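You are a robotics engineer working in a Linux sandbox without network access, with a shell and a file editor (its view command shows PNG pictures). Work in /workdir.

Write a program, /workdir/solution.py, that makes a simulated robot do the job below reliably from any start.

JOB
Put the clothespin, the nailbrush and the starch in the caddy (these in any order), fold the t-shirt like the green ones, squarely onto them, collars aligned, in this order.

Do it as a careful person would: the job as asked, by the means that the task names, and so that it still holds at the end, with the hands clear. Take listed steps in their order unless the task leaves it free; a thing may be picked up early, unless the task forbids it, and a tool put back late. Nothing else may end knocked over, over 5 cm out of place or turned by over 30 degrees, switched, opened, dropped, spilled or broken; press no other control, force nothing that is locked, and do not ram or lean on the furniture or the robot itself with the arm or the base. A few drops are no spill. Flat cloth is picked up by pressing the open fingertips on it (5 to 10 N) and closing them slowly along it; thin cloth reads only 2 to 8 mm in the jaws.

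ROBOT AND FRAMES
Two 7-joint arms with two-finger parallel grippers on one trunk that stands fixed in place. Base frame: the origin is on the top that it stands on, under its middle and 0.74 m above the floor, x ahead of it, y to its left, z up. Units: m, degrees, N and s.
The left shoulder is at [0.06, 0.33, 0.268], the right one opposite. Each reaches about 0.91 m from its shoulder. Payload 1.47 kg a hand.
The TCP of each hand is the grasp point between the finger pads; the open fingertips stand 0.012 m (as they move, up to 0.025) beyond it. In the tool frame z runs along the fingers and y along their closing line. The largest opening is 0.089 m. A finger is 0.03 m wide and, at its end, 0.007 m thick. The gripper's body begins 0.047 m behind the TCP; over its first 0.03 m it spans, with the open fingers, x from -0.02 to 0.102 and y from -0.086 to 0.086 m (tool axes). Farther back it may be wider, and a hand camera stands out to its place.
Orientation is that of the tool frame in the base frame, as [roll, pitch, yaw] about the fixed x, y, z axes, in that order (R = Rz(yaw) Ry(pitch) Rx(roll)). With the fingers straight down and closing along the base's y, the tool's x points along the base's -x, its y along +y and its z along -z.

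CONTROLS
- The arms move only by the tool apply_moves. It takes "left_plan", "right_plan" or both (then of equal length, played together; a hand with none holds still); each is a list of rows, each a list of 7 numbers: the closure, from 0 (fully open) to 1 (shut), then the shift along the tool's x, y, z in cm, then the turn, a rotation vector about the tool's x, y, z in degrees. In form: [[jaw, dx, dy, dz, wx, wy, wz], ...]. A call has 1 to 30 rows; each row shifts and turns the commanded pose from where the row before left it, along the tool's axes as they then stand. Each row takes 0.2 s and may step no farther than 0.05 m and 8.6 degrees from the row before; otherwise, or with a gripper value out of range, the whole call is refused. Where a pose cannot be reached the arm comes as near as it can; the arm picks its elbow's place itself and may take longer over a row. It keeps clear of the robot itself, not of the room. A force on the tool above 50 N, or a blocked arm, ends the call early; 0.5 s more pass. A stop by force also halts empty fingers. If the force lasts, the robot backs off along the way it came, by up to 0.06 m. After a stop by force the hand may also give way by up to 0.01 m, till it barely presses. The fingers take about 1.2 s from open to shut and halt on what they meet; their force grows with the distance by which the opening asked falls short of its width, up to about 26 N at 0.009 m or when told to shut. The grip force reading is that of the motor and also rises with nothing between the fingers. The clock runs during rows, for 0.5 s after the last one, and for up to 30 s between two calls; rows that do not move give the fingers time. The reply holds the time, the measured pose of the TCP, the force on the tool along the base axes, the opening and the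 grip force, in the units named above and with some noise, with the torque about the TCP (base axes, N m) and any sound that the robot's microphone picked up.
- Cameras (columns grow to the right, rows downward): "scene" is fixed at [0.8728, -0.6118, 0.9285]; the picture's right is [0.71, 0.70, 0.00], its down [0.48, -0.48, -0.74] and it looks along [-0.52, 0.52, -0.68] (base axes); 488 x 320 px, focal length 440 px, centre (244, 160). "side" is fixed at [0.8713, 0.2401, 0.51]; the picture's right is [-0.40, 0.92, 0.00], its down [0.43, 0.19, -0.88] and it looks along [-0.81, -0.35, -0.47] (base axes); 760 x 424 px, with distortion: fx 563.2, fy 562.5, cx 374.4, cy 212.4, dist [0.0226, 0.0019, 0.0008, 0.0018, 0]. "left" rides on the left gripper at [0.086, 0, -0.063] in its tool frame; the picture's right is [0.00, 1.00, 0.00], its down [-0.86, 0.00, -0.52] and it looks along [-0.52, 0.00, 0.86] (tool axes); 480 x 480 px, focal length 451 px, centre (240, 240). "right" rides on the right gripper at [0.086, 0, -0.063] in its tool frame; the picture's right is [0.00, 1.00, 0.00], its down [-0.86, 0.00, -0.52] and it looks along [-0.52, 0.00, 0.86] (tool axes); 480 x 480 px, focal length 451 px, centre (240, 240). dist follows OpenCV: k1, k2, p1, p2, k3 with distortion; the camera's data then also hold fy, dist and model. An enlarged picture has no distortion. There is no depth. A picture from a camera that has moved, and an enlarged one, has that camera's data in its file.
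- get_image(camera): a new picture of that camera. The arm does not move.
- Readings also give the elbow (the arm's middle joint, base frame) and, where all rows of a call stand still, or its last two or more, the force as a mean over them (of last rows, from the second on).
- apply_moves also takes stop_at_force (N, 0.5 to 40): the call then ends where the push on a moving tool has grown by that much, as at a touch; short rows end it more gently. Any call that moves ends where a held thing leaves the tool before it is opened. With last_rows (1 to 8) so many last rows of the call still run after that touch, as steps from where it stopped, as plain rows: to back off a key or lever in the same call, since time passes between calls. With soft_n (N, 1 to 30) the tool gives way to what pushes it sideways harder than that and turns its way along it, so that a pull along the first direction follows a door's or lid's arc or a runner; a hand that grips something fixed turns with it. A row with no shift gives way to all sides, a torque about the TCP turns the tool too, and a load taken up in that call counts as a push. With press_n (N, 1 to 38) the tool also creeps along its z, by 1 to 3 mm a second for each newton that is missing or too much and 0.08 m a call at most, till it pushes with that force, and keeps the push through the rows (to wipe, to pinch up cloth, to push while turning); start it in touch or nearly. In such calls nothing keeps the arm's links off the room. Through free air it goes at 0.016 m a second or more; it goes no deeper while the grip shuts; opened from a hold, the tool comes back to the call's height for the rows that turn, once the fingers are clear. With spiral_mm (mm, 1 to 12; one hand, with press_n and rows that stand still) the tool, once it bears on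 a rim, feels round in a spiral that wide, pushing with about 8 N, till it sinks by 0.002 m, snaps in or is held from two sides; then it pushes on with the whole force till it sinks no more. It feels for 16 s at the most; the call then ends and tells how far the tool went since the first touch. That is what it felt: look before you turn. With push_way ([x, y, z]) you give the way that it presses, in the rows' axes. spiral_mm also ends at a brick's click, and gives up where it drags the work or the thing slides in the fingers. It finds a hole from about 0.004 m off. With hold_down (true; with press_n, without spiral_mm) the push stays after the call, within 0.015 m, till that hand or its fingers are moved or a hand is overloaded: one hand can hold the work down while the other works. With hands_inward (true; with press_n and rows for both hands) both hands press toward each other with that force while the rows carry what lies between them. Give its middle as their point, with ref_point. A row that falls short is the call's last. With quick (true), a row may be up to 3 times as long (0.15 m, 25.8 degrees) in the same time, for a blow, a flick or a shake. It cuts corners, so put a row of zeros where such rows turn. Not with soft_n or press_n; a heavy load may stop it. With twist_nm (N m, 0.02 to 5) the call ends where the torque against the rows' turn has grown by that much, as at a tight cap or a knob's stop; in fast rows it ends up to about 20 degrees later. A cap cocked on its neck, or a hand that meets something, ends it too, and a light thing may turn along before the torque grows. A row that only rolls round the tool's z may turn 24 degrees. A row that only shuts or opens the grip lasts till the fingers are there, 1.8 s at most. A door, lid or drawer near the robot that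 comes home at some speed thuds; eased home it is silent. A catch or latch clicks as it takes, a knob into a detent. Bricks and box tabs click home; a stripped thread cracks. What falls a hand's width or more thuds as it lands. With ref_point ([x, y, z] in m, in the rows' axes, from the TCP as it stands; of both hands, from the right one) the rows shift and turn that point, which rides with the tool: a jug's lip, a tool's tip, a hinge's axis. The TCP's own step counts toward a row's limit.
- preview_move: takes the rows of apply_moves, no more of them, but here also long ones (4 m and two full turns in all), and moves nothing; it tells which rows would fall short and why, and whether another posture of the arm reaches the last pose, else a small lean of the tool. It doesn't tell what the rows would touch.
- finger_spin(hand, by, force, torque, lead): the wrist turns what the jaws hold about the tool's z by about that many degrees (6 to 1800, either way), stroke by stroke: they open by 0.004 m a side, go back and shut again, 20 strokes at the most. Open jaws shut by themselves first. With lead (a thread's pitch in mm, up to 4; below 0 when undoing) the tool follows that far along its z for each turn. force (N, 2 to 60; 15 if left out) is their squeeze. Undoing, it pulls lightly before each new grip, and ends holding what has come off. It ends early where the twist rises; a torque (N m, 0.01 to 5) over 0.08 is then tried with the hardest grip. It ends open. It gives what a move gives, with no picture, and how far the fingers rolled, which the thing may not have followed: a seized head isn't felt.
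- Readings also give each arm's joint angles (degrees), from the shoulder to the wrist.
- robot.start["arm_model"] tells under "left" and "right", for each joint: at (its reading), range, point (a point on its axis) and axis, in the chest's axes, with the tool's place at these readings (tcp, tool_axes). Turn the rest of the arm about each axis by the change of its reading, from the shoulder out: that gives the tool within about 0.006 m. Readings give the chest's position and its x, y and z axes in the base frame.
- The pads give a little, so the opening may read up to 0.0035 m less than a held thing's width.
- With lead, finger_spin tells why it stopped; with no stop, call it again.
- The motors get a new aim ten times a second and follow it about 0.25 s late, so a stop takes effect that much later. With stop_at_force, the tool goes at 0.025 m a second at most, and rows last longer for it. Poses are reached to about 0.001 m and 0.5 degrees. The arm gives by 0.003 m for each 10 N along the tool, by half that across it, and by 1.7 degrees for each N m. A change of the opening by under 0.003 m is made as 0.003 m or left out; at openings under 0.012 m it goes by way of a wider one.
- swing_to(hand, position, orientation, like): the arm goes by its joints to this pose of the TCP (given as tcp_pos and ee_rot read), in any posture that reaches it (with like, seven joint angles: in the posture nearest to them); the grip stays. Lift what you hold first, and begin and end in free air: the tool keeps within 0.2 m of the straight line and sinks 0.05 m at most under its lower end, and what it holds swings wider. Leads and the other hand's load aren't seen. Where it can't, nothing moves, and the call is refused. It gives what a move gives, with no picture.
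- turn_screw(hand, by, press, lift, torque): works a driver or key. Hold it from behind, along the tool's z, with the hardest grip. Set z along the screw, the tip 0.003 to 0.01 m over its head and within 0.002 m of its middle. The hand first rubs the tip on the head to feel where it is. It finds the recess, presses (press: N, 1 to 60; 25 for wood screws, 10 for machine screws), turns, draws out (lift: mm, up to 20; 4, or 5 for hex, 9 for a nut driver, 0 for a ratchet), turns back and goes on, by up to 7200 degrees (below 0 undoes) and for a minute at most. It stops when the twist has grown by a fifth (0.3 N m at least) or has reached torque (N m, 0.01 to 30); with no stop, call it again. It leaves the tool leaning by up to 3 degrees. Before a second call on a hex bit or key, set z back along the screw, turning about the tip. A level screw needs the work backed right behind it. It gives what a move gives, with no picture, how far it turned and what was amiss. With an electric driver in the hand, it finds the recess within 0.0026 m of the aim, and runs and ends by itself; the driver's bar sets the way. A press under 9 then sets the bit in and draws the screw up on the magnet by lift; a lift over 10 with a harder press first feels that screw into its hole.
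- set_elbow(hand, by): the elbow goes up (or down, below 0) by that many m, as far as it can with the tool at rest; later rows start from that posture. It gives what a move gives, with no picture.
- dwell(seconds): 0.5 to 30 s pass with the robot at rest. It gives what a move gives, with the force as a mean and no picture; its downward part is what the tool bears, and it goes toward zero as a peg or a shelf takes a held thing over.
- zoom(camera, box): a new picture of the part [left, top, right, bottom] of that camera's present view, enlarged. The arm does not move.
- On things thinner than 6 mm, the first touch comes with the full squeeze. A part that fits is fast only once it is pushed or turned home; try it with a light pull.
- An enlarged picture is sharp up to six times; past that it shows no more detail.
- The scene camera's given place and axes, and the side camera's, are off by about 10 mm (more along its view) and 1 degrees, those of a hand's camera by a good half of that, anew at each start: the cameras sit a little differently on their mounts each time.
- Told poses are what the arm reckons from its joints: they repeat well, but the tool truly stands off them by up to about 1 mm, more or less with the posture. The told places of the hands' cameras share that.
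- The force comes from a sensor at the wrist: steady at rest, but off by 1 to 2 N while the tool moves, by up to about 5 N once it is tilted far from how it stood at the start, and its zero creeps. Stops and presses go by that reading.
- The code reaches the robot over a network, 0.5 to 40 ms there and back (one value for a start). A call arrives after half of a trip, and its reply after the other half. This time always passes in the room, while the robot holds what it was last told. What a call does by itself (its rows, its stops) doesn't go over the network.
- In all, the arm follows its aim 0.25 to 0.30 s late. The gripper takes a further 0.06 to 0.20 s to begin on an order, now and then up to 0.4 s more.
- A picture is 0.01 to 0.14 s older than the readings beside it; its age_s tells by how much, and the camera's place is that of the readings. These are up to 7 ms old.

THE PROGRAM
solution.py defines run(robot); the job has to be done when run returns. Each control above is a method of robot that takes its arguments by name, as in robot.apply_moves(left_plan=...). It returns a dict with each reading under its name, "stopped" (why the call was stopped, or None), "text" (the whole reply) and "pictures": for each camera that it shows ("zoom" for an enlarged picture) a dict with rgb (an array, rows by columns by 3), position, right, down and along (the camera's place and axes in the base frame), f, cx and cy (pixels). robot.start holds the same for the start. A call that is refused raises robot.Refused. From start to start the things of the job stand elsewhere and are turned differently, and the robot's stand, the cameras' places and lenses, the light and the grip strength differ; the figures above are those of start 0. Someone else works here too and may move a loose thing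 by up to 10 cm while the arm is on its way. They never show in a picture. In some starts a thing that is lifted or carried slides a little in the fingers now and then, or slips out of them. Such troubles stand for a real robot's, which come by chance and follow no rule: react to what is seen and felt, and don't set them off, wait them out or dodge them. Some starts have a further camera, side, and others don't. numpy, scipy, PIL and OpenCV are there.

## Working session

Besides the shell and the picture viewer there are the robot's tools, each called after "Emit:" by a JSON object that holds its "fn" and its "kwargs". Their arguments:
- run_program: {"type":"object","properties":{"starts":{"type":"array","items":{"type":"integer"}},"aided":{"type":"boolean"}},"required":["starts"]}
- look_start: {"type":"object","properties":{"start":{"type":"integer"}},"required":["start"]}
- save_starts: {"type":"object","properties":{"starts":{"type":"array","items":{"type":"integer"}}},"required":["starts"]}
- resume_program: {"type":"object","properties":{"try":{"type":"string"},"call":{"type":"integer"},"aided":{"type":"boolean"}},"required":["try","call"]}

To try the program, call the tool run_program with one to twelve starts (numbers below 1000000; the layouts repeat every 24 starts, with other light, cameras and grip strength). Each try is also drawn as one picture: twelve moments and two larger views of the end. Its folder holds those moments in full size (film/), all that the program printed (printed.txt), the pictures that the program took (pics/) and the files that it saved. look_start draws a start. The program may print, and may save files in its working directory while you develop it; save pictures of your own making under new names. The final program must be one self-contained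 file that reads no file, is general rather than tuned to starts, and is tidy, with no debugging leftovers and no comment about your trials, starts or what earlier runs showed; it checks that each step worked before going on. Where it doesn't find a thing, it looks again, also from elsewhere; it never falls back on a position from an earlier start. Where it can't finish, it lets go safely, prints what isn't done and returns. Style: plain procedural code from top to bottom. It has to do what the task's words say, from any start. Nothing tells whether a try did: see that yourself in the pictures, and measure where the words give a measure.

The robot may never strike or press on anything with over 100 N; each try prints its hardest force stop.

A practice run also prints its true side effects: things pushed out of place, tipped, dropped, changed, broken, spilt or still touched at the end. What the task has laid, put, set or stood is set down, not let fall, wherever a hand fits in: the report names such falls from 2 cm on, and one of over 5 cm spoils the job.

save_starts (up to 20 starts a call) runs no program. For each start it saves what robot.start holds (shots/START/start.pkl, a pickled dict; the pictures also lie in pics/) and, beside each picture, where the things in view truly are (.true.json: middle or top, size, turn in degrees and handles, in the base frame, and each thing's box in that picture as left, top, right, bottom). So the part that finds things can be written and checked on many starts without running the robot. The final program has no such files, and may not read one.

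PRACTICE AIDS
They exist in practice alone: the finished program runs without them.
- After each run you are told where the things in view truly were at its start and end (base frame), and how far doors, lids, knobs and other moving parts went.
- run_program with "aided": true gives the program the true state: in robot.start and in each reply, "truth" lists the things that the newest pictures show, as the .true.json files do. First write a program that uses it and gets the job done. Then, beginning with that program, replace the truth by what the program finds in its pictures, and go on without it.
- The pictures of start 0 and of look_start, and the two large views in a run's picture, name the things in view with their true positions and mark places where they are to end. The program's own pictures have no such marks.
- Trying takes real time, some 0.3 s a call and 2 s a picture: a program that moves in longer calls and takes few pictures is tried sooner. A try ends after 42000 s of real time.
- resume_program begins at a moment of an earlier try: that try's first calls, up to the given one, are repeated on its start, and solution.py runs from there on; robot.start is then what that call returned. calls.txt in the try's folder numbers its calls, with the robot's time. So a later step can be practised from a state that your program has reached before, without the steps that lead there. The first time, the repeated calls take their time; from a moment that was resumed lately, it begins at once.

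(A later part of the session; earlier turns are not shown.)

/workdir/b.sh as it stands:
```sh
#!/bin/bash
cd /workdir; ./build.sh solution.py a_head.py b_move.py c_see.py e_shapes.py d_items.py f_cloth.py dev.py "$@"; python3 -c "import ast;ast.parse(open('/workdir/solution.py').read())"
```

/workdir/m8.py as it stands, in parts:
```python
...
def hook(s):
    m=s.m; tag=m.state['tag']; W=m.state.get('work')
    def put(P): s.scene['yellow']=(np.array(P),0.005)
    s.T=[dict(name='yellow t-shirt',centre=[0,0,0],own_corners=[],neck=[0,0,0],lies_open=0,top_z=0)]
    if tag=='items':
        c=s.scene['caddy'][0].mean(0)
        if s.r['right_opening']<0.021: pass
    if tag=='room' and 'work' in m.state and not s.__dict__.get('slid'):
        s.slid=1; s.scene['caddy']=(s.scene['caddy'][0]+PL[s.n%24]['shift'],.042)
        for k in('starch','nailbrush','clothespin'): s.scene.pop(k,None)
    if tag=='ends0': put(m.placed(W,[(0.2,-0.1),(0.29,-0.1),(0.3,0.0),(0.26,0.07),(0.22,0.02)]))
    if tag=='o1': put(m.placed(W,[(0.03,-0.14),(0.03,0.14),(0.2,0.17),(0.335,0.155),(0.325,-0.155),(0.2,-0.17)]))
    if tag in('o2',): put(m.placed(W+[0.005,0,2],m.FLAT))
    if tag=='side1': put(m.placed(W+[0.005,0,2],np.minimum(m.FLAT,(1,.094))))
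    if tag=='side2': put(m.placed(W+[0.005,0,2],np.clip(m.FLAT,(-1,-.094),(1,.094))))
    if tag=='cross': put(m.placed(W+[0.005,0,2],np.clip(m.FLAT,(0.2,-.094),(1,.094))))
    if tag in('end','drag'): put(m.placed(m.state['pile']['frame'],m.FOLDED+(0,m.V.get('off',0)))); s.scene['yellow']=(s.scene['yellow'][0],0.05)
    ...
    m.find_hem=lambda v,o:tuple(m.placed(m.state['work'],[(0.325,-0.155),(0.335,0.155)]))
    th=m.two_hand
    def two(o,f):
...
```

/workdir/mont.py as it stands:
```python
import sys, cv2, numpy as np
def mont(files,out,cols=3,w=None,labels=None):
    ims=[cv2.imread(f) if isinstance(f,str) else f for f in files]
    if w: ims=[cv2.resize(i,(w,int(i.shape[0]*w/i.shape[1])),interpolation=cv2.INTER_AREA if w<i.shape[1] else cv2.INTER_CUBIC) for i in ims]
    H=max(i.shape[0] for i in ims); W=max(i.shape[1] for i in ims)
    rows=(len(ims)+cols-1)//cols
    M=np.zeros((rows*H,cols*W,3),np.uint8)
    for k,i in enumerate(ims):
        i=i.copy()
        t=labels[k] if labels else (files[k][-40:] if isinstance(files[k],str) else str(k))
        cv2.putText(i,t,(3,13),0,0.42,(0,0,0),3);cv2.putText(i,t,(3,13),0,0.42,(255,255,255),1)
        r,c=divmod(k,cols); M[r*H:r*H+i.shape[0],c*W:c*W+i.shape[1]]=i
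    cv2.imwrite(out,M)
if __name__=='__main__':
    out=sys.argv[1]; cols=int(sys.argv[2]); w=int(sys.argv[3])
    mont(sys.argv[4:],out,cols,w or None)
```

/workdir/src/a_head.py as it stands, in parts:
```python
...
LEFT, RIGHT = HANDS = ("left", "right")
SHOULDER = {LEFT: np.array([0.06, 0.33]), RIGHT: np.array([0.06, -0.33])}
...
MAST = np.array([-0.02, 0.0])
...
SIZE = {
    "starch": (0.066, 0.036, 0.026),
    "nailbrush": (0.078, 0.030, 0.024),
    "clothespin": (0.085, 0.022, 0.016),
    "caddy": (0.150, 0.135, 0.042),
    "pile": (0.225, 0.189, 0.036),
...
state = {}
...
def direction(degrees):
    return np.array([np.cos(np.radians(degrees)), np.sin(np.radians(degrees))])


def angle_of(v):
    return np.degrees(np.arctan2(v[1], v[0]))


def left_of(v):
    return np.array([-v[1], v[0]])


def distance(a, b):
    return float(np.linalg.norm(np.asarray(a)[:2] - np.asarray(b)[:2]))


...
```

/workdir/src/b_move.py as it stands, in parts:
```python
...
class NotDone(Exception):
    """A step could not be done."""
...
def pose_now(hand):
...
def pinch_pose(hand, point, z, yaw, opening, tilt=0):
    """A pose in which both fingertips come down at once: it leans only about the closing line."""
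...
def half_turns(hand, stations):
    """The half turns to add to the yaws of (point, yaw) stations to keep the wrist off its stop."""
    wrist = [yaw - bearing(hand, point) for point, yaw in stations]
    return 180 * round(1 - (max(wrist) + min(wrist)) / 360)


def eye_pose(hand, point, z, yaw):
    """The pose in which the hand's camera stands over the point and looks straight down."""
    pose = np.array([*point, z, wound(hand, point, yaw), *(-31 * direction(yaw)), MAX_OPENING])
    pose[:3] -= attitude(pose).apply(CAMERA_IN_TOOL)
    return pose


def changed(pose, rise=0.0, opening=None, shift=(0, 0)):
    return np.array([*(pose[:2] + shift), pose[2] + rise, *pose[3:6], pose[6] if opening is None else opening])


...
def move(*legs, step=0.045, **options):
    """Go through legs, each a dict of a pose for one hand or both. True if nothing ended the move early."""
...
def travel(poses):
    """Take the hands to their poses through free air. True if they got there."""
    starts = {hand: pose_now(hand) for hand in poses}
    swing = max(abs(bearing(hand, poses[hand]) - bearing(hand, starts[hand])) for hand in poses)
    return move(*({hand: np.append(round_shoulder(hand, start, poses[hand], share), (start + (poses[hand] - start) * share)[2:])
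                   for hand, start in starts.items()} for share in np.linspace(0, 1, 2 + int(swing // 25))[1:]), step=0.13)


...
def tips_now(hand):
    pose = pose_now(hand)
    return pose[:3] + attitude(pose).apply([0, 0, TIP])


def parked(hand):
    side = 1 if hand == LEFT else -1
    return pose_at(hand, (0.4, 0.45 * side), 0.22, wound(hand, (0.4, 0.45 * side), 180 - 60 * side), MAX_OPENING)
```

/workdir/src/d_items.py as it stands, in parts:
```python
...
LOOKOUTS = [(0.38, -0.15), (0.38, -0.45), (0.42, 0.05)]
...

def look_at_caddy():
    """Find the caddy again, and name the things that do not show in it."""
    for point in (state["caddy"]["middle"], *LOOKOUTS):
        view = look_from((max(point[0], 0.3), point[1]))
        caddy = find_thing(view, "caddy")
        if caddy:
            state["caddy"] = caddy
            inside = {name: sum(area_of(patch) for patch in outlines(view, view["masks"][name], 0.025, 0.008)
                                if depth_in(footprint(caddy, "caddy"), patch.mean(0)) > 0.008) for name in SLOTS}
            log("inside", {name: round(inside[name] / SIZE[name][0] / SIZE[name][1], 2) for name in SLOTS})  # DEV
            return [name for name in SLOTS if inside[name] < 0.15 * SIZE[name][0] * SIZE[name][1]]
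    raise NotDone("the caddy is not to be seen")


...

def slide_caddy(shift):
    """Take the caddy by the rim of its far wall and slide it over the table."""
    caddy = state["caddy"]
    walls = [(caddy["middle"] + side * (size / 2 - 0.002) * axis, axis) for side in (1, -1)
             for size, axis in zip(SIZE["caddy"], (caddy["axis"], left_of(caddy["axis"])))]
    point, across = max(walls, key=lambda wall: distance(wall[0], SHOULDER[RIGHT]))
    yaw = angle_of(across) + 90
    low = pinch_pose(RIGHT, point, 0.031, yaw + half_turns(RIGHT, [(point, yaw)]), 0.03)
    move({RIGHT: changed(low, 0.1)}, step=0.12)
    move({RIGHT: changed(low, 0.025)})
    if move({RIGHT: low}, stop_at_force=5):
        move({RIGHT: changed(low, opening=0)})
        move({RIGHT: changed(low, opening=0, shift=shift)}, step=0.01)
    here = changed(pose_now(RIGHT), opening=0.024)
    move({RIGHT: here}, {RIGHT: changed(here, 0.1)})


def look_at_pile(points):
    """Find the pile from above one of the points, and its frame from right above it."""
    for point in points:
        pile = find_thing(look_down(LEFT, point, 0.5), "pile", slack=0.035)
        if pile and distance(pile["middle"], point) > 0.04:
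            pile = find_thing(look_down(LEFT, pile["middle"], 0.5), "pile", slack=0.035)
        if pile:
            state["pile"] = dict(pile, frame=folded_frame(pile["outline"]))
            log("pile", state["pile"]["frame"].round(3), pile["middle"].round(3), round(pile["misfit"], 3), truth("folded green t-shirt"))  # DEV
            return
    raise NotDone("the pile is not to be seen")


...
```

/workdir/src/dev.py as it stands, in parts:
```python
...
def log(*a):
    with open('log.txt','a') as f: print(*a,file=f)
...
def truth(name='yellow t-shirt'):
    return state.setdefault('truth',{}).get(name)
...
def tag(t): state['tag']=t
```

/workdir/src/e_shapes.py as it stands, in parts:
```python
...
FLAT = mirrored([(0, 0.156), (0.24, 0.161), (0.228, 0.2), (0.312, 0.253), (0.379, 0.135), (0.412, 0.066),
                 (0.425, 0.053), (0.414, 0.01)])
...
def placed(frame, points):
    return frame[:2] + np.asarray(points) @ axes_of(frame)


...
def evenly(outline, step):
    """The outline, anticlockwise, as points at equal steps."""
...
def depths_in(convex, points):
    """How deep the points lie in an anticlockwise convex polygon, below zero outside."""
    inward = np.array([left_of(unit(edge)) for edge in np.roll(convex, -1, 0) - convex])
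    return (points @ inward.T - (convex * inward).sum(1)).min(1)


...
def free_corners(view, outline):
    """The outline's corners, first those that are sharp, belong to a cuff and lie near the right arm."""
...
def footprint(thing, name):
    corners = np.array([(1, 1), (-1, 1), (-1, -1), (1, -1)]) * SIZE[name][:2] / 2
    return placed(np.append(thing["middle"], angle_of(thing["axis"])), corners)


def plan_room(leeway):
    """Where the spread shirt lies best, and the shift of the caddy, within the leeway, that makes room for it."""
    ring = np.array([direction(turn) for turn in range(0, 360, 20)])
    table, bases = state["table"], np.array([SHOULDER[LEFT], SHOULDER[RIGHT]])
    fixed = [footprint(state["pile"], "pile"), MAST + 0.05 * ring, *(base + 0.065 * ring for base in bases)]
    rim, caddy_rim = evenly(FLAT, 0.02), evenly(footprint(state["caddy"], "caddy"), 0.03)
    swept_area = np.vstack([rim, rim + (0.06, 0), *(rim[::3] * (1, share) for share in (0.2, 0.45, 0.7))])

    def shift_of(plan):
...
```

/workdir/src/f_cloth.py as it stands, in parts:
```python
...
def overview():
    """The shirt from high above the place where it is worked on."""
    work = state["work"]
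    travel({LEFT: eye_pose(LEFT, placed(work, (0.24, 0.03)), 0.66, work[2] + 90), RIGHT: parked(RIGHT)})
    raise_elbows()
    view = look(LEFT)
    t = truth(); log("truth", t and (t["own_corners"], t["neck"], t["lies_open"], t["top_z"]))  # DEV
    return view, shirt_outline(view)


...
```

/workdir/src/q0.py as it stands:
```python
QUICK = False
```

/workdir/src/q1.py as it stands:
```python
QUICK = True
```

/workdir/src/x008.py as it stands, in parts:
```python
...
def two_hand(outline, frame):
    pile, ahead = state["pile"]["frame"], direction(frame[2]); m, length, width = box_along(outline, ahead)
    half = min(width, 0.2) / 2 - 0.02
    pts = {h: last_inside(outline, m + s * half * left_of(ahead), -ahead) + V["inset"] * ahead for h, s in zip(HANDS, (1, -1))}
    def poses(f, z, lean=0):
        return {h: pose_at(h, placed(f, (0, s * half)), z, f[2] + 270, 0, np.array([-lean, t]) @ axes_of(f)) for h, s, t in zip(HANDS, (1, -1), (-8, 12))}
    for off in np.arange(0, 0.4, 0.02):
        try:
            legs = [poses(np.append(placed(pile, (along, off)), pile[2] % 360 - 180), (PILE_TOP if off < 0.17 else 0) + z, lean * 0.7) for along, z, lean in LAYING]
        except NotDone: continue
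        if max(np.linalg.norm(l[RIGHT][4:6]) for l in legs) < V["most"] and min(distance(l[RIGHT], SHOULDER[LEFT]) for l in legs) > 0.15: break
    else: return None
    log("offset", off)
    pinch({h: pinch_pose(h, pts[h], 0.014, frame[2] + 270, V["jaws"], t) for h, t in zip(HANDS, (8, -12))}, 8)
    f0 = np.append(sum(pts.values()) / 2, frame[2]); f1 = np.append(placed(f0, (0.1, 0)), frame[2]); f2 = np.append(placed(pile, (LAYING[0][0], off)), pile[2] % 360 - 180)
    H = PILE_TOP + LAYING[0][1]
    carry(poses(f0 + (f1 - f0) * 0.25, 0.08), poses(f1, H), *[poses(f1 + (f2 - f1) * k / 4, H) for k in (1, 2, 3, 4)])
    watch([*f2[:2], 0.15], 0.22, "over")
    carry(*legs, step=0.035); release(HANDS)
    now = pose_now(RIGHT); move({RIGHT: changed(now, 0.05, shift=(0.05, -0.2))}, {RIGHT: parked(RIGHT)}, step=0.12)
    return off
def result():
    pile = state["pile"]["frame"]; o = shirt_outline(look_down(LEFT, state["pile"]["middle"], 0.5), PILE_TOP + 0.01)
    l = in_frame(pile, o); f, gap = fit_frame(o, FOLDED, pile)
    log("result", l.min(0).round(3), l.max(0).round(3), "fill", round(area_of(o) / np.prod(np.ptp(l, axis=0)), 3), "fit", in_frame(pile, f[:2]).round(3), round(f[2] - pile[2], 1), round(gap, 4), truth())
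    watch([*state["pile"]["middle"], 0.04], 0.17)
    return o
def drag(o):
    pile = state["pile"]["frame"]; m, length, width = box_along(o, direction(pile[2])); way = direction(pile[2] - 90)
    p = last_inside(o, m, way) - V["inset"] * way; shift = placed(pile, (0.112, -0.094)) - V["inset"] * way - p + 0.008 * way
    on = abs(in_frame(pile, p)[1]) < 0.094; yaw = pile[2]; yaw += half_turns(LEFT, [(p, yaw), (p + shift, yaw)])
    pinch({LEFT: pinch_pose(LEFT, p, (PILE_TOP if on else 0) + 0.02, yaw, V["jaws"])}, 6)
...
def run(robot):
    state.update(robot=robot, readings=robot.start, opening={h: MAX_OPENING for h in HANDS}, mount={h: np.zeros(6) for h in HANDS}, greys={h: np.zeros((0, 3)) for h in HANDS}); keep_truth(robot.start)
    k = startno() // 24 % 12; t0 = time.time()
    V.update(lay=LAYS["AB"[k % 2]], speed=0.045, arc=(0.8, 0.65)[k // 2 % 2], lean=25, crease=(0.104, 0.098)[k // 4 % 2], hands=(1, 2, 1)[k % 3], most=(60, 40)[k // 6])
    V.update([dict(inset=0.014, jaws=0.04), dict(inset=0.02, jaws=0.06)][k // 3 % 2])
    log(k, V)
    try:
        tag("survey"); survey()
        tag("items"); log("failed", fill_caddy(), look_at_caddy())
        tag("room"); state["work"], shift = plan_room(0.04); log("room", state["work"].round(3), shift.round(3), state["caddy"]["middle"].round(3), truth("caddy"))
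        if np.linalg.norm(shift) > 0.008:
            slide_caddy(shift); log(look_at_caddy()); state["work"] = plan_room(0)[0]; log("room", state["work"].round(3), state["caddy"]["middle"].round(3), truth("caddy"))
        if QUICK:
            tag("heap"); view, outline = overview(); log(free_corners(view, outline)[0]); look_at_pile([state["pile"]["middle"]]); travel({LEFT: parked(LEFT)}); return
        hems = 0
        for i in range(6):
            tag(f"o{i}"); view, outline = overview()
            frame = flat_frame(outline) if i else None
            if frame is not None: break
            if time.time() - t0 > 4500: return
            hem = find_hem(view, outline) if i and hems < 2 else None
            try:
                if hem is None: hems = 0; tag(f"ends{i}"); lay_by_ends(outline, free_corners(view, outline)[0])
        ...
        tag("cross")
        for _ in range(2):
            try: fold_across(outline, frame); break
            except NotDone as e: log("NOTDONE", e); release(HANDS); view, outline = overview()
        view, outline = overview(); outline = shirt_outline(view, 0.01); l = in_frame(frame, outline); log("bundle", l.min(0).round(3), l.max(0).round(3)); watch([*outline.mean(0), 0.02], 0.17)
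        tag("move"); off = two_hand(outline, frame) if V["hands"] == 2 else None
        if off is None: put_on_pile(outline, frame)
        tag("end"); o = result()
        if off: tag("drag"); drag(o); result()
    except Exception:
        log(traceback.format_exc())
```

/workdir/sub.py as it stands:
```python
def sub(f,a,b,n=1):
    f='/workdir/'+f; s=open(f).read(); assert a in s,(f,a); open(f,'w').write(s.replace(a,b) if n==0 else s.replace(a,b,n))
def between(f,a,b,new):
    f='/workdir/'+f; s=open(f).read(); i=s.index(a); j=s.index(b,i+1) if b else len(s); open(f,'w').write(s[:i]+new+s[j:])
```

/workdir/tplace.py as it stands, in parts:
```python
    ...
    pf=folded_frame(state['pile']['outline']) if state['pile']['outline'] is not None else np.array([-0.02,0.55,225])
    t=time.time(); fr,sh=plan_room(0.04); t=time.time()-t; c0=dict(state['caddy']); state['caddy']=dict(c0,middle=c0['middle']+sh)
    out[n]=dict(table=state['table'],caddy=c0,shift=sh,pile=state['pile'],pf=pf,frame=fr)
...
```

```bash
cd /workdir && sed -i '$d' tplace.py && sed -i '$d' tplace.py && python3 tplace.py; ./b.sh q0.py x008.py; python3 m8.py 0 1 2 3 6 9 11 12 15 17 19 20 21 22 2>&1 | cut -c1-220
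```

```text
0 [0.074, 0.042, 24.542] [ 0. -0.] over -0.002 base 0.159 0.263 caddy -0.017 pile -0.025 0.9
1 [0.08, 0.024, 13.2] [-0.    -0.029] over 0.008 base 0.167 0.229 caddy -0.017 pile -0.026 1.1
2 [0.077, 0.036, 20.35] [ 0.013 -0.033] over -0.044 base 0.159 0.251 caddy -0.007 pile -0.106 1.3
3 [0.075, -0.04, -23.095] [ 0.    -0.008] over -0.002 base 0.259 0.159 caddy -0.028 pile -0.054 1.2
4 [0.077, 0.036, 19.666] [ 0.016 -0.032] over -0.037 base 0.159 0.25 caddy -0.007 pile -0.025 1.4
5 [0.074, 0.046, 27.054] [ 0.    -0.036] over -0.063 base 0.159 0.271 caddy -0.015 pile -0.048 1.1
6 [0.079, 0.046, 28.499] [-0.    -0.037] over -0.065 base 0.159 0.276 caddy -0.015 pile -0.121 1.2
7 [0.077, 0.038, 19.656] [ 0.015 -0.036] over -0.045 base 0.157 0.252 caddy -0.001 pile -0.025 1.2
9 [0.095, -0.032, -0.0] [0. 0.] over -0.013 base 0.227 0.165 caddy -0.025 pile -0.013 1.0
10 [0.077, 0.037, 20.439] [ 0.025 -0.027] over -0.035 base 0.159 0.252 caddy -0.006 pile -0.051 1.2
11 [0.101, 0.035, 4.698] [-0.016 -0.022] over -0.006 base 0.16 0.236 caddy -0.005 pile -0.126 1.3
12 [0.114, 0.028, 0.0] [-0.  0.] over -0.009 base 0.175 0.228 caddy -0.028 pile -0.169 1.1
14 [0.079, 0.034, 17.26] [ 0.014 -0.033] over -0.034 base 0.159 0.244 caddy -0.008 pile -0.093 1.2
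15 [0.171, 0.053, 20.975] [ 0.014 -0.033] over -0.005 base 0.159 0.309 caddy -0.006 pile -0.023 1.1
16 [0.076, 0.039, 22.1] [ 0. -0.] over -0.001 base 0.159 0.256 caddy -0.017 pile -0.078 0.9
17 [0.077, 0.036, 20.58] [ 0.015 -0.031] over -0.045 base 0.16 0.252 caddy -0.009 pile -0.034 1.0
19 no pile
19 [0.078, -0.034, -18.285] [0.03  0.021] over -0.035 base 0.246 0.16 caddy -0.029 pile -0.318 0.8
20 [0.151, 0.055, 0.0] [ 0. -0.] over -0.008 base 0.17 0.266 caddy -0.012 pile -0.143 1.1
21 [0.167, 0.063, 9.817] [-0.003 -0.038] over 0.004 base 0.158 0.294 caddy -0.005 pile -0.006 1.0
22 [0.104, 0.04, 0.589] [ 0.    -0.015] over -0.009 base 0.16 0.237 caddy -0.012 pile -0.142 1.1
23 [0.094, 0.03, 0.0] [-0.  0.] over -0.02 base 0.167 0.224 caddy -0.015 pile -0.142 0.9
0
  WARN items elbow right (array([-0.14, -0.38,  0.48]), array([ 0.21, -0.21,  0.23]))
  WARN ends0 elbow left (array([-0.16,  0.23,  0.44]), array([0.26, 0.27, 0.32]))
  WARN o1 elbow left (array([-0.15,  0.38,  0.47]), array([0.22, 0.19, 0.46]))
  WARN hem1 arms cam cam (np.float64(0.028), ([0.16, 0.22, 0.1], [0.27, -0.02, 0.1]))
  WARN o2 elbow left (array([-0.16,  0.4 ,  0.46]), array([0.22, 0.18, 0.46]))
  WARN side1 arms base grip (np.float64(0.016), ([0.25, 0.39, 0.14], [0.06, 0.19, 0.14]))
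  WARN side2 arms wrist fore (np.float64(0.018), ([0.14, 0.03, 0.15], [0.34, 0.23, 0.15]))
  WARN side2 elbow left (array([-0.15,  0.38,  0.47]), array([0.24, 0.15, 0.46]))
  WARN side2 arms cam wrist (np.float64(0.01), ([0.18, 0.06, 0.25], [0.35, 0.06, 0.17]))
  WARN cross elbow left (array([-0.15,  0.37,  0.47]), array([0.23, 0.17, 0.47]))
  WARN cross J7 left (175, array([0.05, 0.12, 0.14]))
  WARN cross arms hand hand (np.float64(-0.004), ([0.15, 0.16, 0.16], [0.22, 0.02, 0.16]))
  WARN cross D right (np.float64(0.634), array([0.46, 0.14, 0.16]))
  WARN move J7 left (170, array([0.27, 0.14, 0.15]))
1
  WARN items elbow right (array([-0.14, -0.38,  0.48]), array([ 0.21, -0.21,  0.23]))
  WARN side2 arms cam wrist (np.float64(0.024), ([0.18, 0.03, 0.25], [0.38, 0.01, 0.17]))
  WARN cross arms hand hand (np.float64(0.027), ([0.14, 0.12, 0.15], [0.19, -0.03, 0.15]))
  WARN end elbow left (array([-0.15,  0.23,  0.45]), array([0.28, 0.46, 0.3 ]))
2
  WARN ends0 elbow left (array([-0.16,  0.28,  0.47]), array([0.28, 0.25, 0.32]))
  WARN side1 arms base grip (np.float64(0.019), ([0.28, 0.37, 0.14], [0.08, 0.19, 0.14]))
  WARN side2 arms wrist fore (np.float64(0.03), ([0.14, 0.02, 0.15], [0.35, 0.2, 0.15]))
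  WARN side2 arms cam wrist (np.float64(0.015), ([0.18, 0.05, 0.25], [0.37, 0.03, 0.17]))
  WARN cross arms hand hand (np.float64(0.01), ([0.13, 0.14, 0.15], [0.19, -0.01, 0.15]))
  WARN cross D right (np.float64(0.633), array([0.47, 0.1 , 0.11]))
3
  WARN hem1 arms cam cam (np.float64(0.027), ([0.26, 0.03, 0.1], [0.17, -0.22, 0.1]))
  WARN o2 arms cam cam (np.float64(0.023), ([0.17, 0.06, 0.23], [0.12, -0.13, 0.17]))
  WARN side1 arms grip hand (np.float64(-0.047), ([0.34, -0.15, 0.3], [0.3, -0.13, 0.18]))
  WARN side2 arms grip base (np.float64(0.015), ([0.07, -0.19, 0.14], [0.4, -0.45, 0.24]))
  WARN cross arms wrist hand (np.float64(-0.037), ([0.19, 0.01, 0.15], [0.13, -0.14, 0.15]))
6
  WARN ends0 elbow left (array([-0.18,  0.36,  0.45]), array([0.26, 0.25, 0.23]))
  WARN o1 elbow left (array([-0.16,  0.37,  0.46]), array([0.22, 0.2 , 0.46]))
  WARN hem1 elbow left (array([-0.15,  0.29,  0.47]), array([0.28, 0.27, 0.35]))
  WARN hem1 arms cam cam (np.float64(0.027), ([0.15, 0.23, 0.1], [0.28, -0.0, 0.1]))
  WARN o2 elbow left (array([-0.16,  0.39,  0.45]), array([0.22, 0.19, 0.46]))
  WARN side1 arms base grip (np.float64(0.015), ([0.23, 0.41, 0.14], [0.06, 0.2, 0.14]))
  WARN side2 arms hand fore (np.float64(0.021), ([0.16, 0.03, 0.04], [0.34, 0.24, 0.04]))
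  WARN side2 arms wrist fore (np.float64(0.005), ([0.15, 0.04, 0.15], [0.33, 0.25, 0.15]))
  WARN side2 elbow left (array([-0.15,  0.45,  0.44]), array([0.23, 0.14, 0.41]))
  WARN side2 arms cam hand (np.float64(0.0), ([0.18, 0.07, 0.25], [0.35, 0.07, 0.17]))
  WARN cross elbow left (array([-0.16,  0.35,  0.47]), array([0.23, 0.19, 0.47]))
  WARN cross arms hand wrist (np.float64(-0.013), ([0.12, 0.15, 0.15], [0.2, 0.02, 0.15]))
  WARN move elbow left (array([-0.15,  0.36,  0.47]), array([0.26, 0.2 , 0.41]))
9
  WARN side1 arms grip cam (np.float64(0.027), ([0.4, -0.04, 0.25], [0.24, -0.06, 0.17]))
11
12
15
  WARN side2 arms hand fore (np.float64(0.025), ([0.21, 0.01, 0.04], [0.42, 0.18, 0.04]))
  WARN side2 arms wrist fore (np.float64(0.01), ([0.2, 0.02, 0.15], [0.42, 0.19, 0.15]))
  WARN side2 arms cam hand (np.float64(0.02), ([0.25, 0.07, 0.29], [0.41, -0.02, 0.18]))
  WARN cross D right (np.float64(0.636), array([0.53, 0.09, 0.16]))
17
  WARN ends0 elbow left (array([-0.16,  0.27,  0.46]), array([0.27, 0.25, 0.32]))
  WARN side1 arms base grip (np.float64(0.018), ([0.27, 0.37, 0.14], [0.07, 0.19, 0.14]))
  WARN side2 arms wrist fore (np.float64(0.026), ([0.14, 0.02, 0.15], [0.35, 0.2, 0.15]))
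  WARN side2 arms cam wrist (np.float64(0.013), ([0.18, 0.05, 0.25], [0.36, 0.04, 0.17]))
  WARN cross arms hand hand (np.float64(0.01), ([0.13, 0.14, 0.15], [0.19, -0.01, 0.15]))
  WARN cross D right (np.float64(0.632), array([0.47, 0.11, 0.16]))
19
  WARN side1 arms grip hand (np.float64(-0.016), ([0.37, -0.11, 0.3], [0.31, -0.13, 0.18]))
  WARN side2 arms grip base (np.float64(0.025), ([0.11, -0.19, 0.14], [0.4, -0.45, 0.24]))
  WARN cross arms wrist hand (np.float64(-0.002), ([0.19, 0.02, 0.15], [0.16, -0.13, 0.15]))
  WARN move J7 left (177, array([0.19, 0.04, 0.3 ]))
20
  WARN side2 D right (np.float64(0.635), array([0.47, 0.13, 0.15]))
21
22
```

View /workdir/view/a.png

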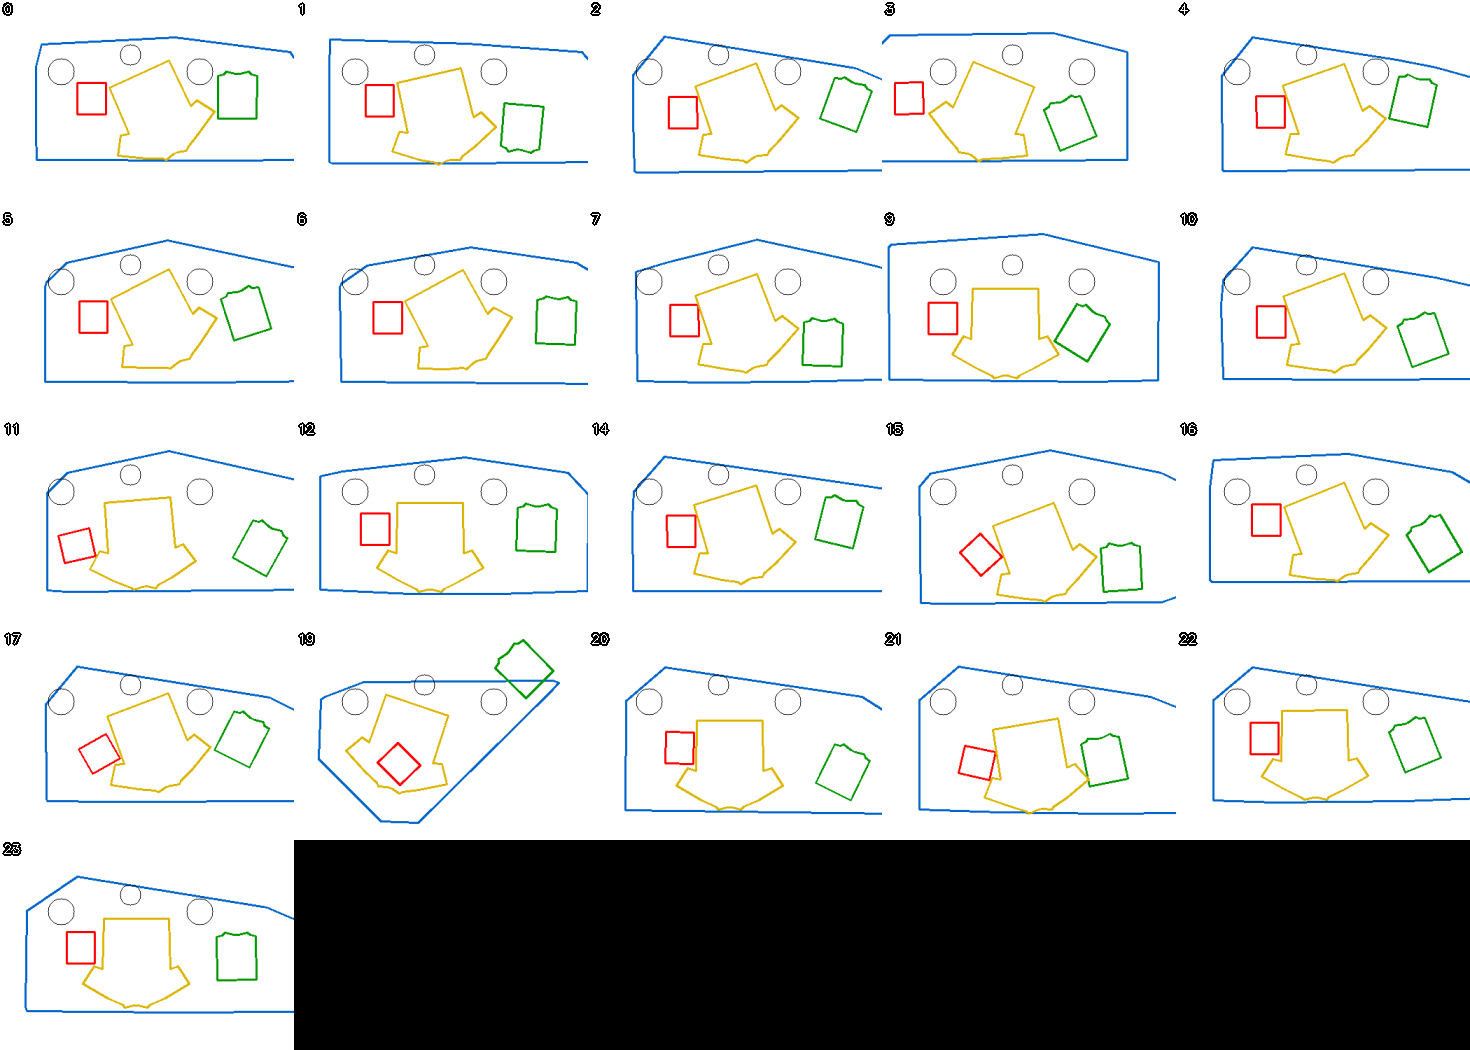

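```bash
cd /workdir && python3 - <<'EOF'
from sub import *
between('src/e_shapes.py','def plan_room',None,'''def plan_room():
    """Where the spread shirt lies best, and the shift of the caddy that makes room for it."""
    ring = np.array([direction(turn) for turn in range(0, 360, 20)])
    table, bases = state["table"], np.array([SHOULDER[LEFT], SHOULDER[RIGHT]])
    fixed = [footprint(state["pile"], "pile"), MAST + 0.05 * ring, *(base + 0.065 * ring for base in bases)]
    rim, caddy_rim = evenly(FLAT, 0.02), evenly(footprint(state["caddy"], "caddy"), 0.03)
    swept_area = np.vstack([rim, rim + (0.06, 0), *(rim[::3] * (1, share) for share in (0.2, 0.45, 0.7))])

    def faults(plan):
        caddy = footprint(state["caddy"], "caddy") + plan[3:]
        cloth, swept = placed(plan, rim), placed(plan, swept_area)
        hem = placed(plan, [(0.012, across) for across in (0.14, 0.06, -0.06, -0.14)])
        cuffs = placed(plan, [(0.3, 0.25), (0.3, -0.25)])
        return np.maximum(0, np.concatenate([
            depths_in(caddy, swept) + 0.03,
            *(depths_in(obstacle, swept) + 0.02 for obstacle in fixed),
            *(3 * (depths_in(obstacle, caddy_rim + plan[3:]) + 0.025) for obstacle in fixed),
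            3 * (0.015 - depths_in(table, caddy)),
            0.5 * (0.015 - depths_in(table, cloth)),
            3 * (0.03 - depths_in(table, np.vstack([hem, cuffs]))),
            4 * (0.13 - np.linalg.norm(hem - MAST, axis=1)),
            0.1 * (0.17 - np.linalg.norm(hem - MAST, axis=1)),
            2 * (0.16 - np.linalg.norm(hem[[0, -1]] - bases, axis=1)),
            [0.002 * abs(plan[2]), 0.15 * abs(plan[1]), 0.015 * np.linalg.norm(plan[3:])]]))

    fits = [least_squares(faults, (0.13, 0.01, 1, *shift), x_scale=(0.01, 0.01, 3, 0.01, 0.01), max_nfev=40)
            for shift in ((0, -0.01), (-0.05, -0.12), (0, -0.25))]
    plan = min(fits, key=lambda fit: fit.cost).x
    return plan[:3], plan[3:]
''')
sub('tplace.py','plan_room(0.04)','plan_room()')
EOF
python3 tplace.py
```

```text
0 [0.078, 0.027, 14.558] [ 0.025 -0.038] over 0.019 base 0.164 0.234 caddy -0.03 pile -0.081 0.3
1 [0.082, 0.004, 2.226] [ 0.025 -0.1  ] over 0.011 base 0.188 0.199 caddy -0.027 pile -0.09 0.4
2 [0.101, 0.001, 0.131] [-0.017 -0.124] over -0.013 base 0.196 0.198 caddy -0.03 pile -0.187 0.3
3 [0.079, -0.023, -12.079] [0. 0.] over 0.018 base 0.226 0.168 caddy -0.079 pile -0.031 0.3
4 [0.096, 0.003, 0.359] [-0.017 -0.117] over -0.012 base 0.193 0.199 caddy -0.03 pile -0.131 0.3
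5 [0.101, 0.001, 0.112] [-0.004 -0.117] over -0.012 base 0.196 0.199 caddy -0.03 pile -0.238 0.3
6 [0.104, 0.001, 0.106] [-0.006 -0.119] over -0.012 base 0.197 0.199 caddy -0.03 pile -0.284 0.2
7 [0.103, 0.001, 0.122] [-0.003 -0.132] over -0.013 base 0.197 0.199 caddy -0.03 pile -0.14 0.4
9 [0.098, -0.029, -1.688] [-0.007 -0.002] over -0.01 base 0.226 0.167 caddy -0.024 pile -0.019 0.3
10 [0.091, 0.002, 0.124] [ 0.    -0.155] over -0.012 base 0.193 0.197 caddy -0.024 pile -0.207 0.3
11 [0.098, 0.0, 0.141] [-0.09  -0.048] over -0.013 base 0.196 0.197 caddy -0.028 pile -0.166 0.2
12 [0.11, 0.0, 0.077] [-0.006 -0.025] over -0.013 base 0.2 0.2 caddy -0.03 pile -0.196 0.2
14 [0.097, 0.001, 0.14] [-0.015 -0.114] over -0.013 base 0.195 0.198 caddy -0.03 pile -0.181 0.3
15 [0.152, 0.002, 0.037] [-0.035 -0.175] over -0.015 base 0.215 0.218 caddy -0.023 pile -0.179 0.2
16 [0.08, 0.018, 9.816] [ 0.023 -0.04 ] over 0.018 base 0.172 0.22 caddy -0.028 pile -0.174 0.4
17 [0.102, 0.015, 0.745] [-0.089 -0.156] over -0.011 base 0.182 0.213 caddy -0.025 pile -0.127 0.2
19 no pile
19 [0.083, -0.035, -11.811] [-0.101 -0.243] over -0.016 base 0.239 0.155 caddy -0.027 pile -0.307 0.2
20 [0.146, 0.001, 0.019] [-0.014 -0.072] over -0.013 base 0.213 0.214 caddy -0.03 pile -0.195 0.3
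21 [0.151, 0.001, 0.025] [-0.092 -0.149] over -0.013 base 0.215 0.217 caddy -0.03 pile -0.121 0.3
22 [0.101, 0.001, 0.116] [-0.011 -0.075] over -0.013 base 0.197 0.198 caddy -0.03 pile -0.173 0.3
23 [0.102, 0.0, 0.082] [-0.008 -0.022] over -0.012 base 0.197 0.198 caddy -0.03 pile -0.171 0.3
```

View /workdir/view/a.png

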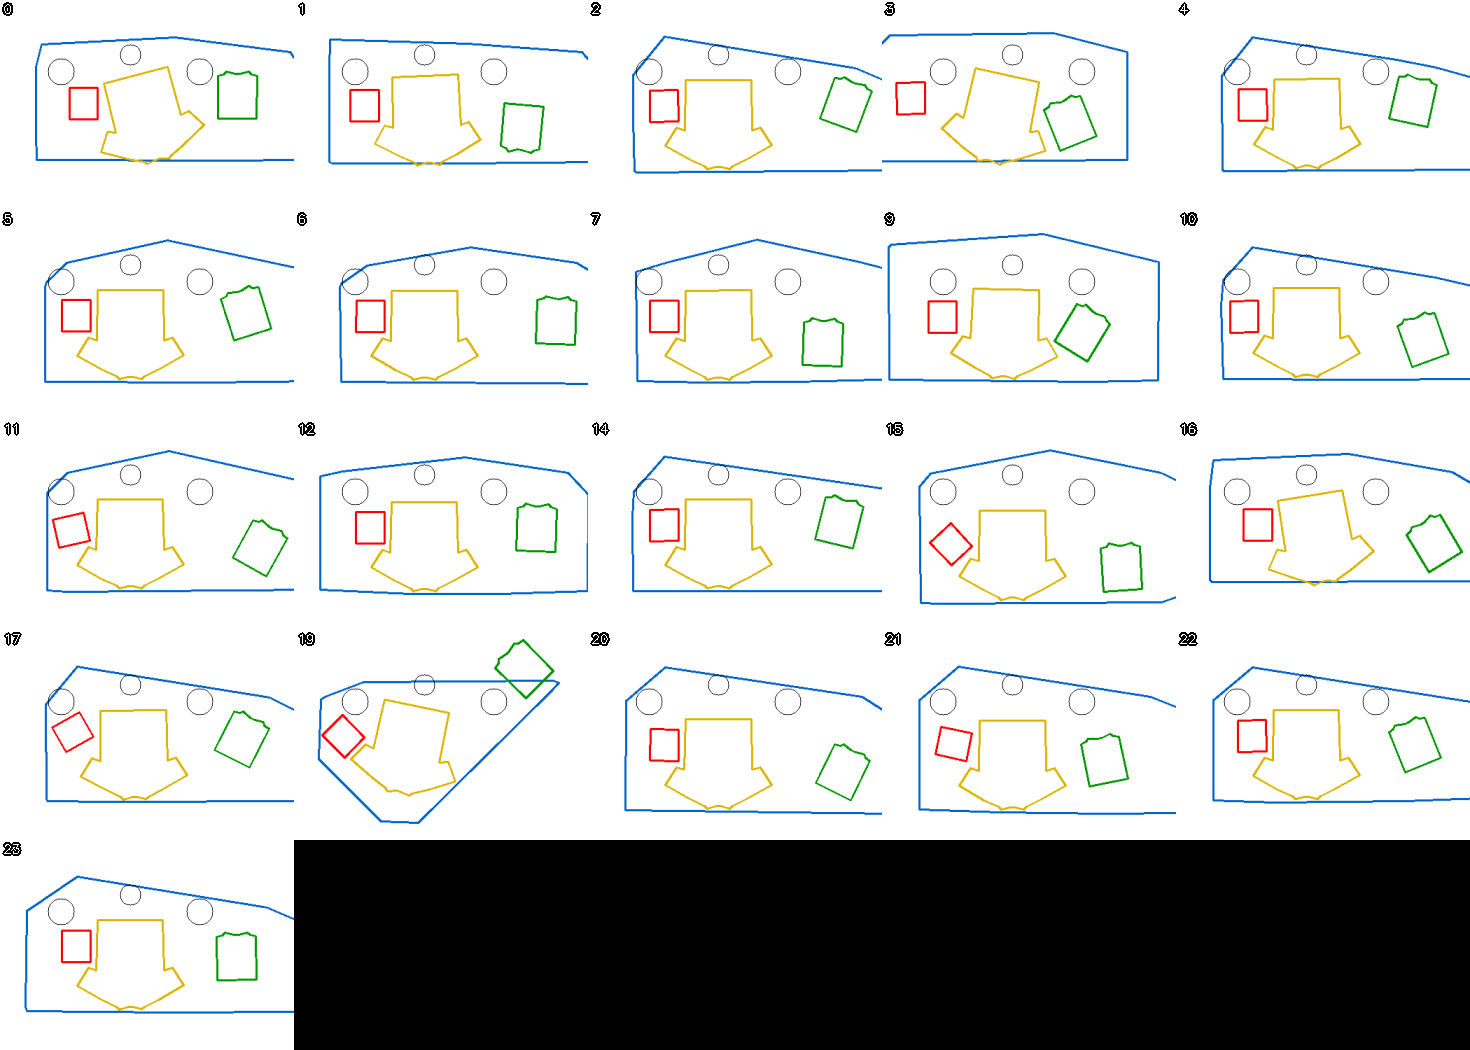

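```bash
cd /workdir && python3 - <<'EOF'
from sub import *
between('src/d_items.py','def slide_caddy','def look_at_pile','''def slide_caddy(target):
    """Take the caddy by the rim of a wall and slide it over the table to the target."""
    for _ in range(4):
        caddy = state["caddy"]
        shift = target - caddy["middle"]
        if np.linalg.norm(shift) < 0.012:
            return
        walls = [(caddy["middle"] + side * (size / 2 - 0.002) * axis, axis) for side in (1, -1)
                 for size, axis in zip(SIZE["caddy"], (caddy["axis"], left_of(caddy["axis"])))]
        point, across = max(walls, key=lambda wall: min(distance(wall[0] + k * shift, SHOULDER[RIGHT]) for k in (0, 1)))
        yaw = angle_of(across) + 90
        yaw += half_turns(RIGHT, [(point, yaw), (point + shift, yaw)])
        low = pinch_pose(RIGHT, point, 0.033, yaw, 0.03)
        travel({RIGHT: changed(low, 0.1)})
        move({RIGHT: changed(low, 0.02)})
        if move({RIGHT: low}, stop_at_force=5):
            move({RIGHT: changed(low, opening=0)})
            move({RIGHT: changed(low, 0.001, 0, shift)}, step=0.015)
        here = changed(pose_now(RIGHT), opening=0.024)
        move({RIGHT: here}, {RIGHT: changed(here, 0.1)})
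        look_at_caddy(target)
        log("slid", target.round(3), state["caddy"]["middle"].round(3), truth("caddy"))  # DEV
    raise NotDone("the caddy does not slide to its place")


''')
sub('src/d_items.py','def look_at_caddy():','def look_at_caddy(near=None):')
sub('src/d_items.py','for point in (state["caddy"]["middle"], *LOOKOUTS):','for point in (state["caddy"]["middle"] if near is None else near, *LOOKOUTS):')
sub('src/d_items.py','max(point[0], 0.3)','max(point[0], 0.33)')
between('src/x008.py','        tag("room")','        hems = 0','''        tag("room"); state["work"], shift = plan_room(); home = state["caddy"]["middle"]; log("room", state["work"].round(3), shift.round(3), home.round(3), truth("caddy"))
        slide_caddy(home + shift)
        if QUICK:
            tag("heap"); view, outline = overview(); log(free_corners(view, outline)[0]); look_at_pile([state["pile"]["middle"]]); travel({LEFT: parked(LEFT)}); slide_caddy(home); log(look_at_caddy()); return
''')
sub('src/x008.py','''        if off: tag("drag"); drag(o); result()
''','''        if off: tag("drag"); drag(o); result()
        tag("back"); travel({LEFT: parked(LEFT)}); slide_caddy(home)
''')
between('m8.py',"    if tag=='room'","    if tag=='ends0'",'''    if tag in('room','back') and 'work' in m.state and s.__dict__.get('slid')!=tag:
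        s.slid=tag; s.scene['caddy']=(s.scene['caddy'][0]+s.shift*(1 if tag=='room' else -1),.042)
        for k in('starch','nailbrush','clothespin'): s.scene.pop(k,None)
''')
sub('m8.py','    th=m.two_hand','''    pr=m.plan_room
    def room():
        f,r.shift=pr(); return f,r.shift
    m.plan_room=room
    th=m.two_hand''')
EOF
./b.sh q0.py x008.py; python3 m8.py 0 1 2 3 9 10 11 12 15 16 17 19 20 21 2>&1 | cut -c1-220
```

```text
0
  WARN items elbow right (array([-0.14, -0.38,  0.49]), array([ 0.22, -0.21,  0.23]))
  WARN side1 arms base grip (np.float64(0.03), ([0.31, 0.34, 0.14], [0.09, 0.18, 0.14]))
  WARN side2 arms cam wrist (np.float64(0.023), ([0.18, 0.03, 0.25], [0.38, 0.01, 0.17]))
  WARN cross arms hand hand (np.float64(0.027), ([0.14, 0.12, 0.15], [0.19, -0.03, 0.15]))
1
  WARN items elbow right (array([-0.14, -0.38,  0.49]), array([ 0.22, -0.21,  0.23]))
  WARN end elbow left (array([-0.15,  0.23,  0.45]), array([0.28, 0.46, 0.3 ]))
2
3
  WARN side1 arms grip hand (np.float64(-0.0), ([0.36, -0.08, 0.3], [0.3, -0.12, 0.18]))
  WARN cross arms hand hand (np.float64(0.013), ([0.18, 0.04, 0.15], [0.15, -0.11, 0.15]))
9
  WARN side1 arms grip cam (np.float64(0.026), ([0.4, -0.05, 0.25], [0.24, -0.06, 0.17]))
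10
11
12
15
  WARN side2 arms cam wrist (np.float64(0.028), ([0.27, -0.0, 0.29], [0.45, -0.11, 0.18]))
16
  WARN items elbow right (array([-0.14, -0.38,  0.49]), array([ 0.22, -0.21,  0.23]))
17
  WARN room elbow right (array([-0.14, -0.35,  0.49]), array([ 0.28, -0.26,  0.24]))
19
  WARN side1 arms grip hand (np.float64(-0.005), ([0.36, -0.09, 0.3], [0.3, -0.12, 0.18]))
  WARN cross arms hand hand (np.float64(0.01), ([0.13, 0.04, 0.1], [0.11, -0.12, 0.1]))
  WARN move J7 left (169, array([0.23, 0.04, 0.3 ]))
20
  WARN side2 arms cam wrist (np.float64(0.029), ([0.26, -0.0, 0.29], [0.44, -0.11, 0.18]))
21
  WARN side2 arms cam wrist (np.float64(0.028), ([0.27, -0.0, 0.29], [0.44, -0.11, 0.18]))
```

```bash
cd /workdir && python3 - <<'EOF'
from sub import *
sub('src/f_cloth.py','''    travel({LEFT: eye_pose(LEFT, placed(work, (0.24, 0.03)), 0.66, work[2] + 90), RIGHT: parked(RIGHT)})
''','''    poses = {LEFT: eye_pose(LEFT, placed(work, (0.24, 0.03)), 0.66, work[2] + 90), RIGHT: parked(RIGHT)}
    for hand in sorted(HANDS, key=lambda hand: -tips_now(hand)[0] - 0.1 * (hand == RIGHT)):
        travel({hand: poses[hand]})
''')
EOF
./b.sh q0.py x008.py; python3 m8.py 0 2 3 9  15 19 26 50 74 146 170  2>&1 | cut -c1-220; ./b.sh q1.py x008.py; python3 m8.py 0 17 | cut -c1-200
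```

```text
0
  WARN items elbow right (array([-0.14, -0.38,  0.49]), array([ 0.22, -0.21,  0.23]))
  WARN side1 arms base grip (np.float64(0.03), ([0.31, 0.34, 0.14], [0.09, 0.18, 0.14]))
  WARN cross arms hand hand (np.float64(0.027), ([0.14, 0.12, 0.15], [0.19, -0.03, 0.15]))
2
3
  WARN cross arms hand hand (np.float64(0.013), ([0.18, 0.04, 0.15], [0.15, -0.11, 0.15]))
9
15
19
  WARN cross arms hand hand (np.float64(0.01), ([0.13, 0.04, 0.1], [0.11, -0.12, 0.1]))
  WARN move J7 left (169, array([0.23, 0.04, 0.3 ]))
26
  WARN move arms upper wrist (np.float64(-0.092), ([0.12, 0.69, 0.3], [0.06, 0.52, 0.29]))
offset 0.04
50
74
146
170
0
  WARN items elbow right (array([-0.14, -0.38,  0.49]), array([ 0.22, -0.21,  0.23]))
Traceback (most recent call last):
  File "/workdir/solution.py", line 1057, in run
    tag("heap"); view, outline = overview(); log(free_corners(view, outline)[0]); look_at_pile([state["pile"]["middle"]]); travel({LEFT: parked(LEFT)}); slide_caddy(home); log(look_at_caddy()); return
                                                                                                                                                         ~~~~~~~~~~~^^^^^^
  File "/workdir/solution.py", line 725, in slide_caddy
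    raise NotDone("the caddy does not slide to its place")
sol.NotDone: the caddy does not slide to its place

17
  WARN room elbow right (array([-0.14, -0.35,  0.49]), array([ 0.28, -0.26,  0.24]))
Traceback (most recent call last):
  File "/workdir/solution.py", line 1057, in run
    tag("heap"); view, outline = overview(); log(free_corners(view, outline)[0]); look_at_pile([state["pile"]["middle"]]); travel({LEFT: parked(LEFT)}); slide_caddy(home); log(look_at_caddy()); return
                                                                                                                                                         ~~~~~~~~~~~^^^^^^
  File "/workdir/solution.py", line 725, in slide_caddy
    raise NotDone("the caddy does not slide to its place")
sol.NotDone: the caddy does not slide to its place
```

```bash
cd /workdir && python3 - <<'EOF'
from sub import *
sub('src/x008.py','SHOULDER[LEFT]) for l in legs) > 0.15','SHOULDER[LEFT]) for l in legs) > 0.25')
EOF
./b.sh q1.py x008.py
```

```text
(no output)
```

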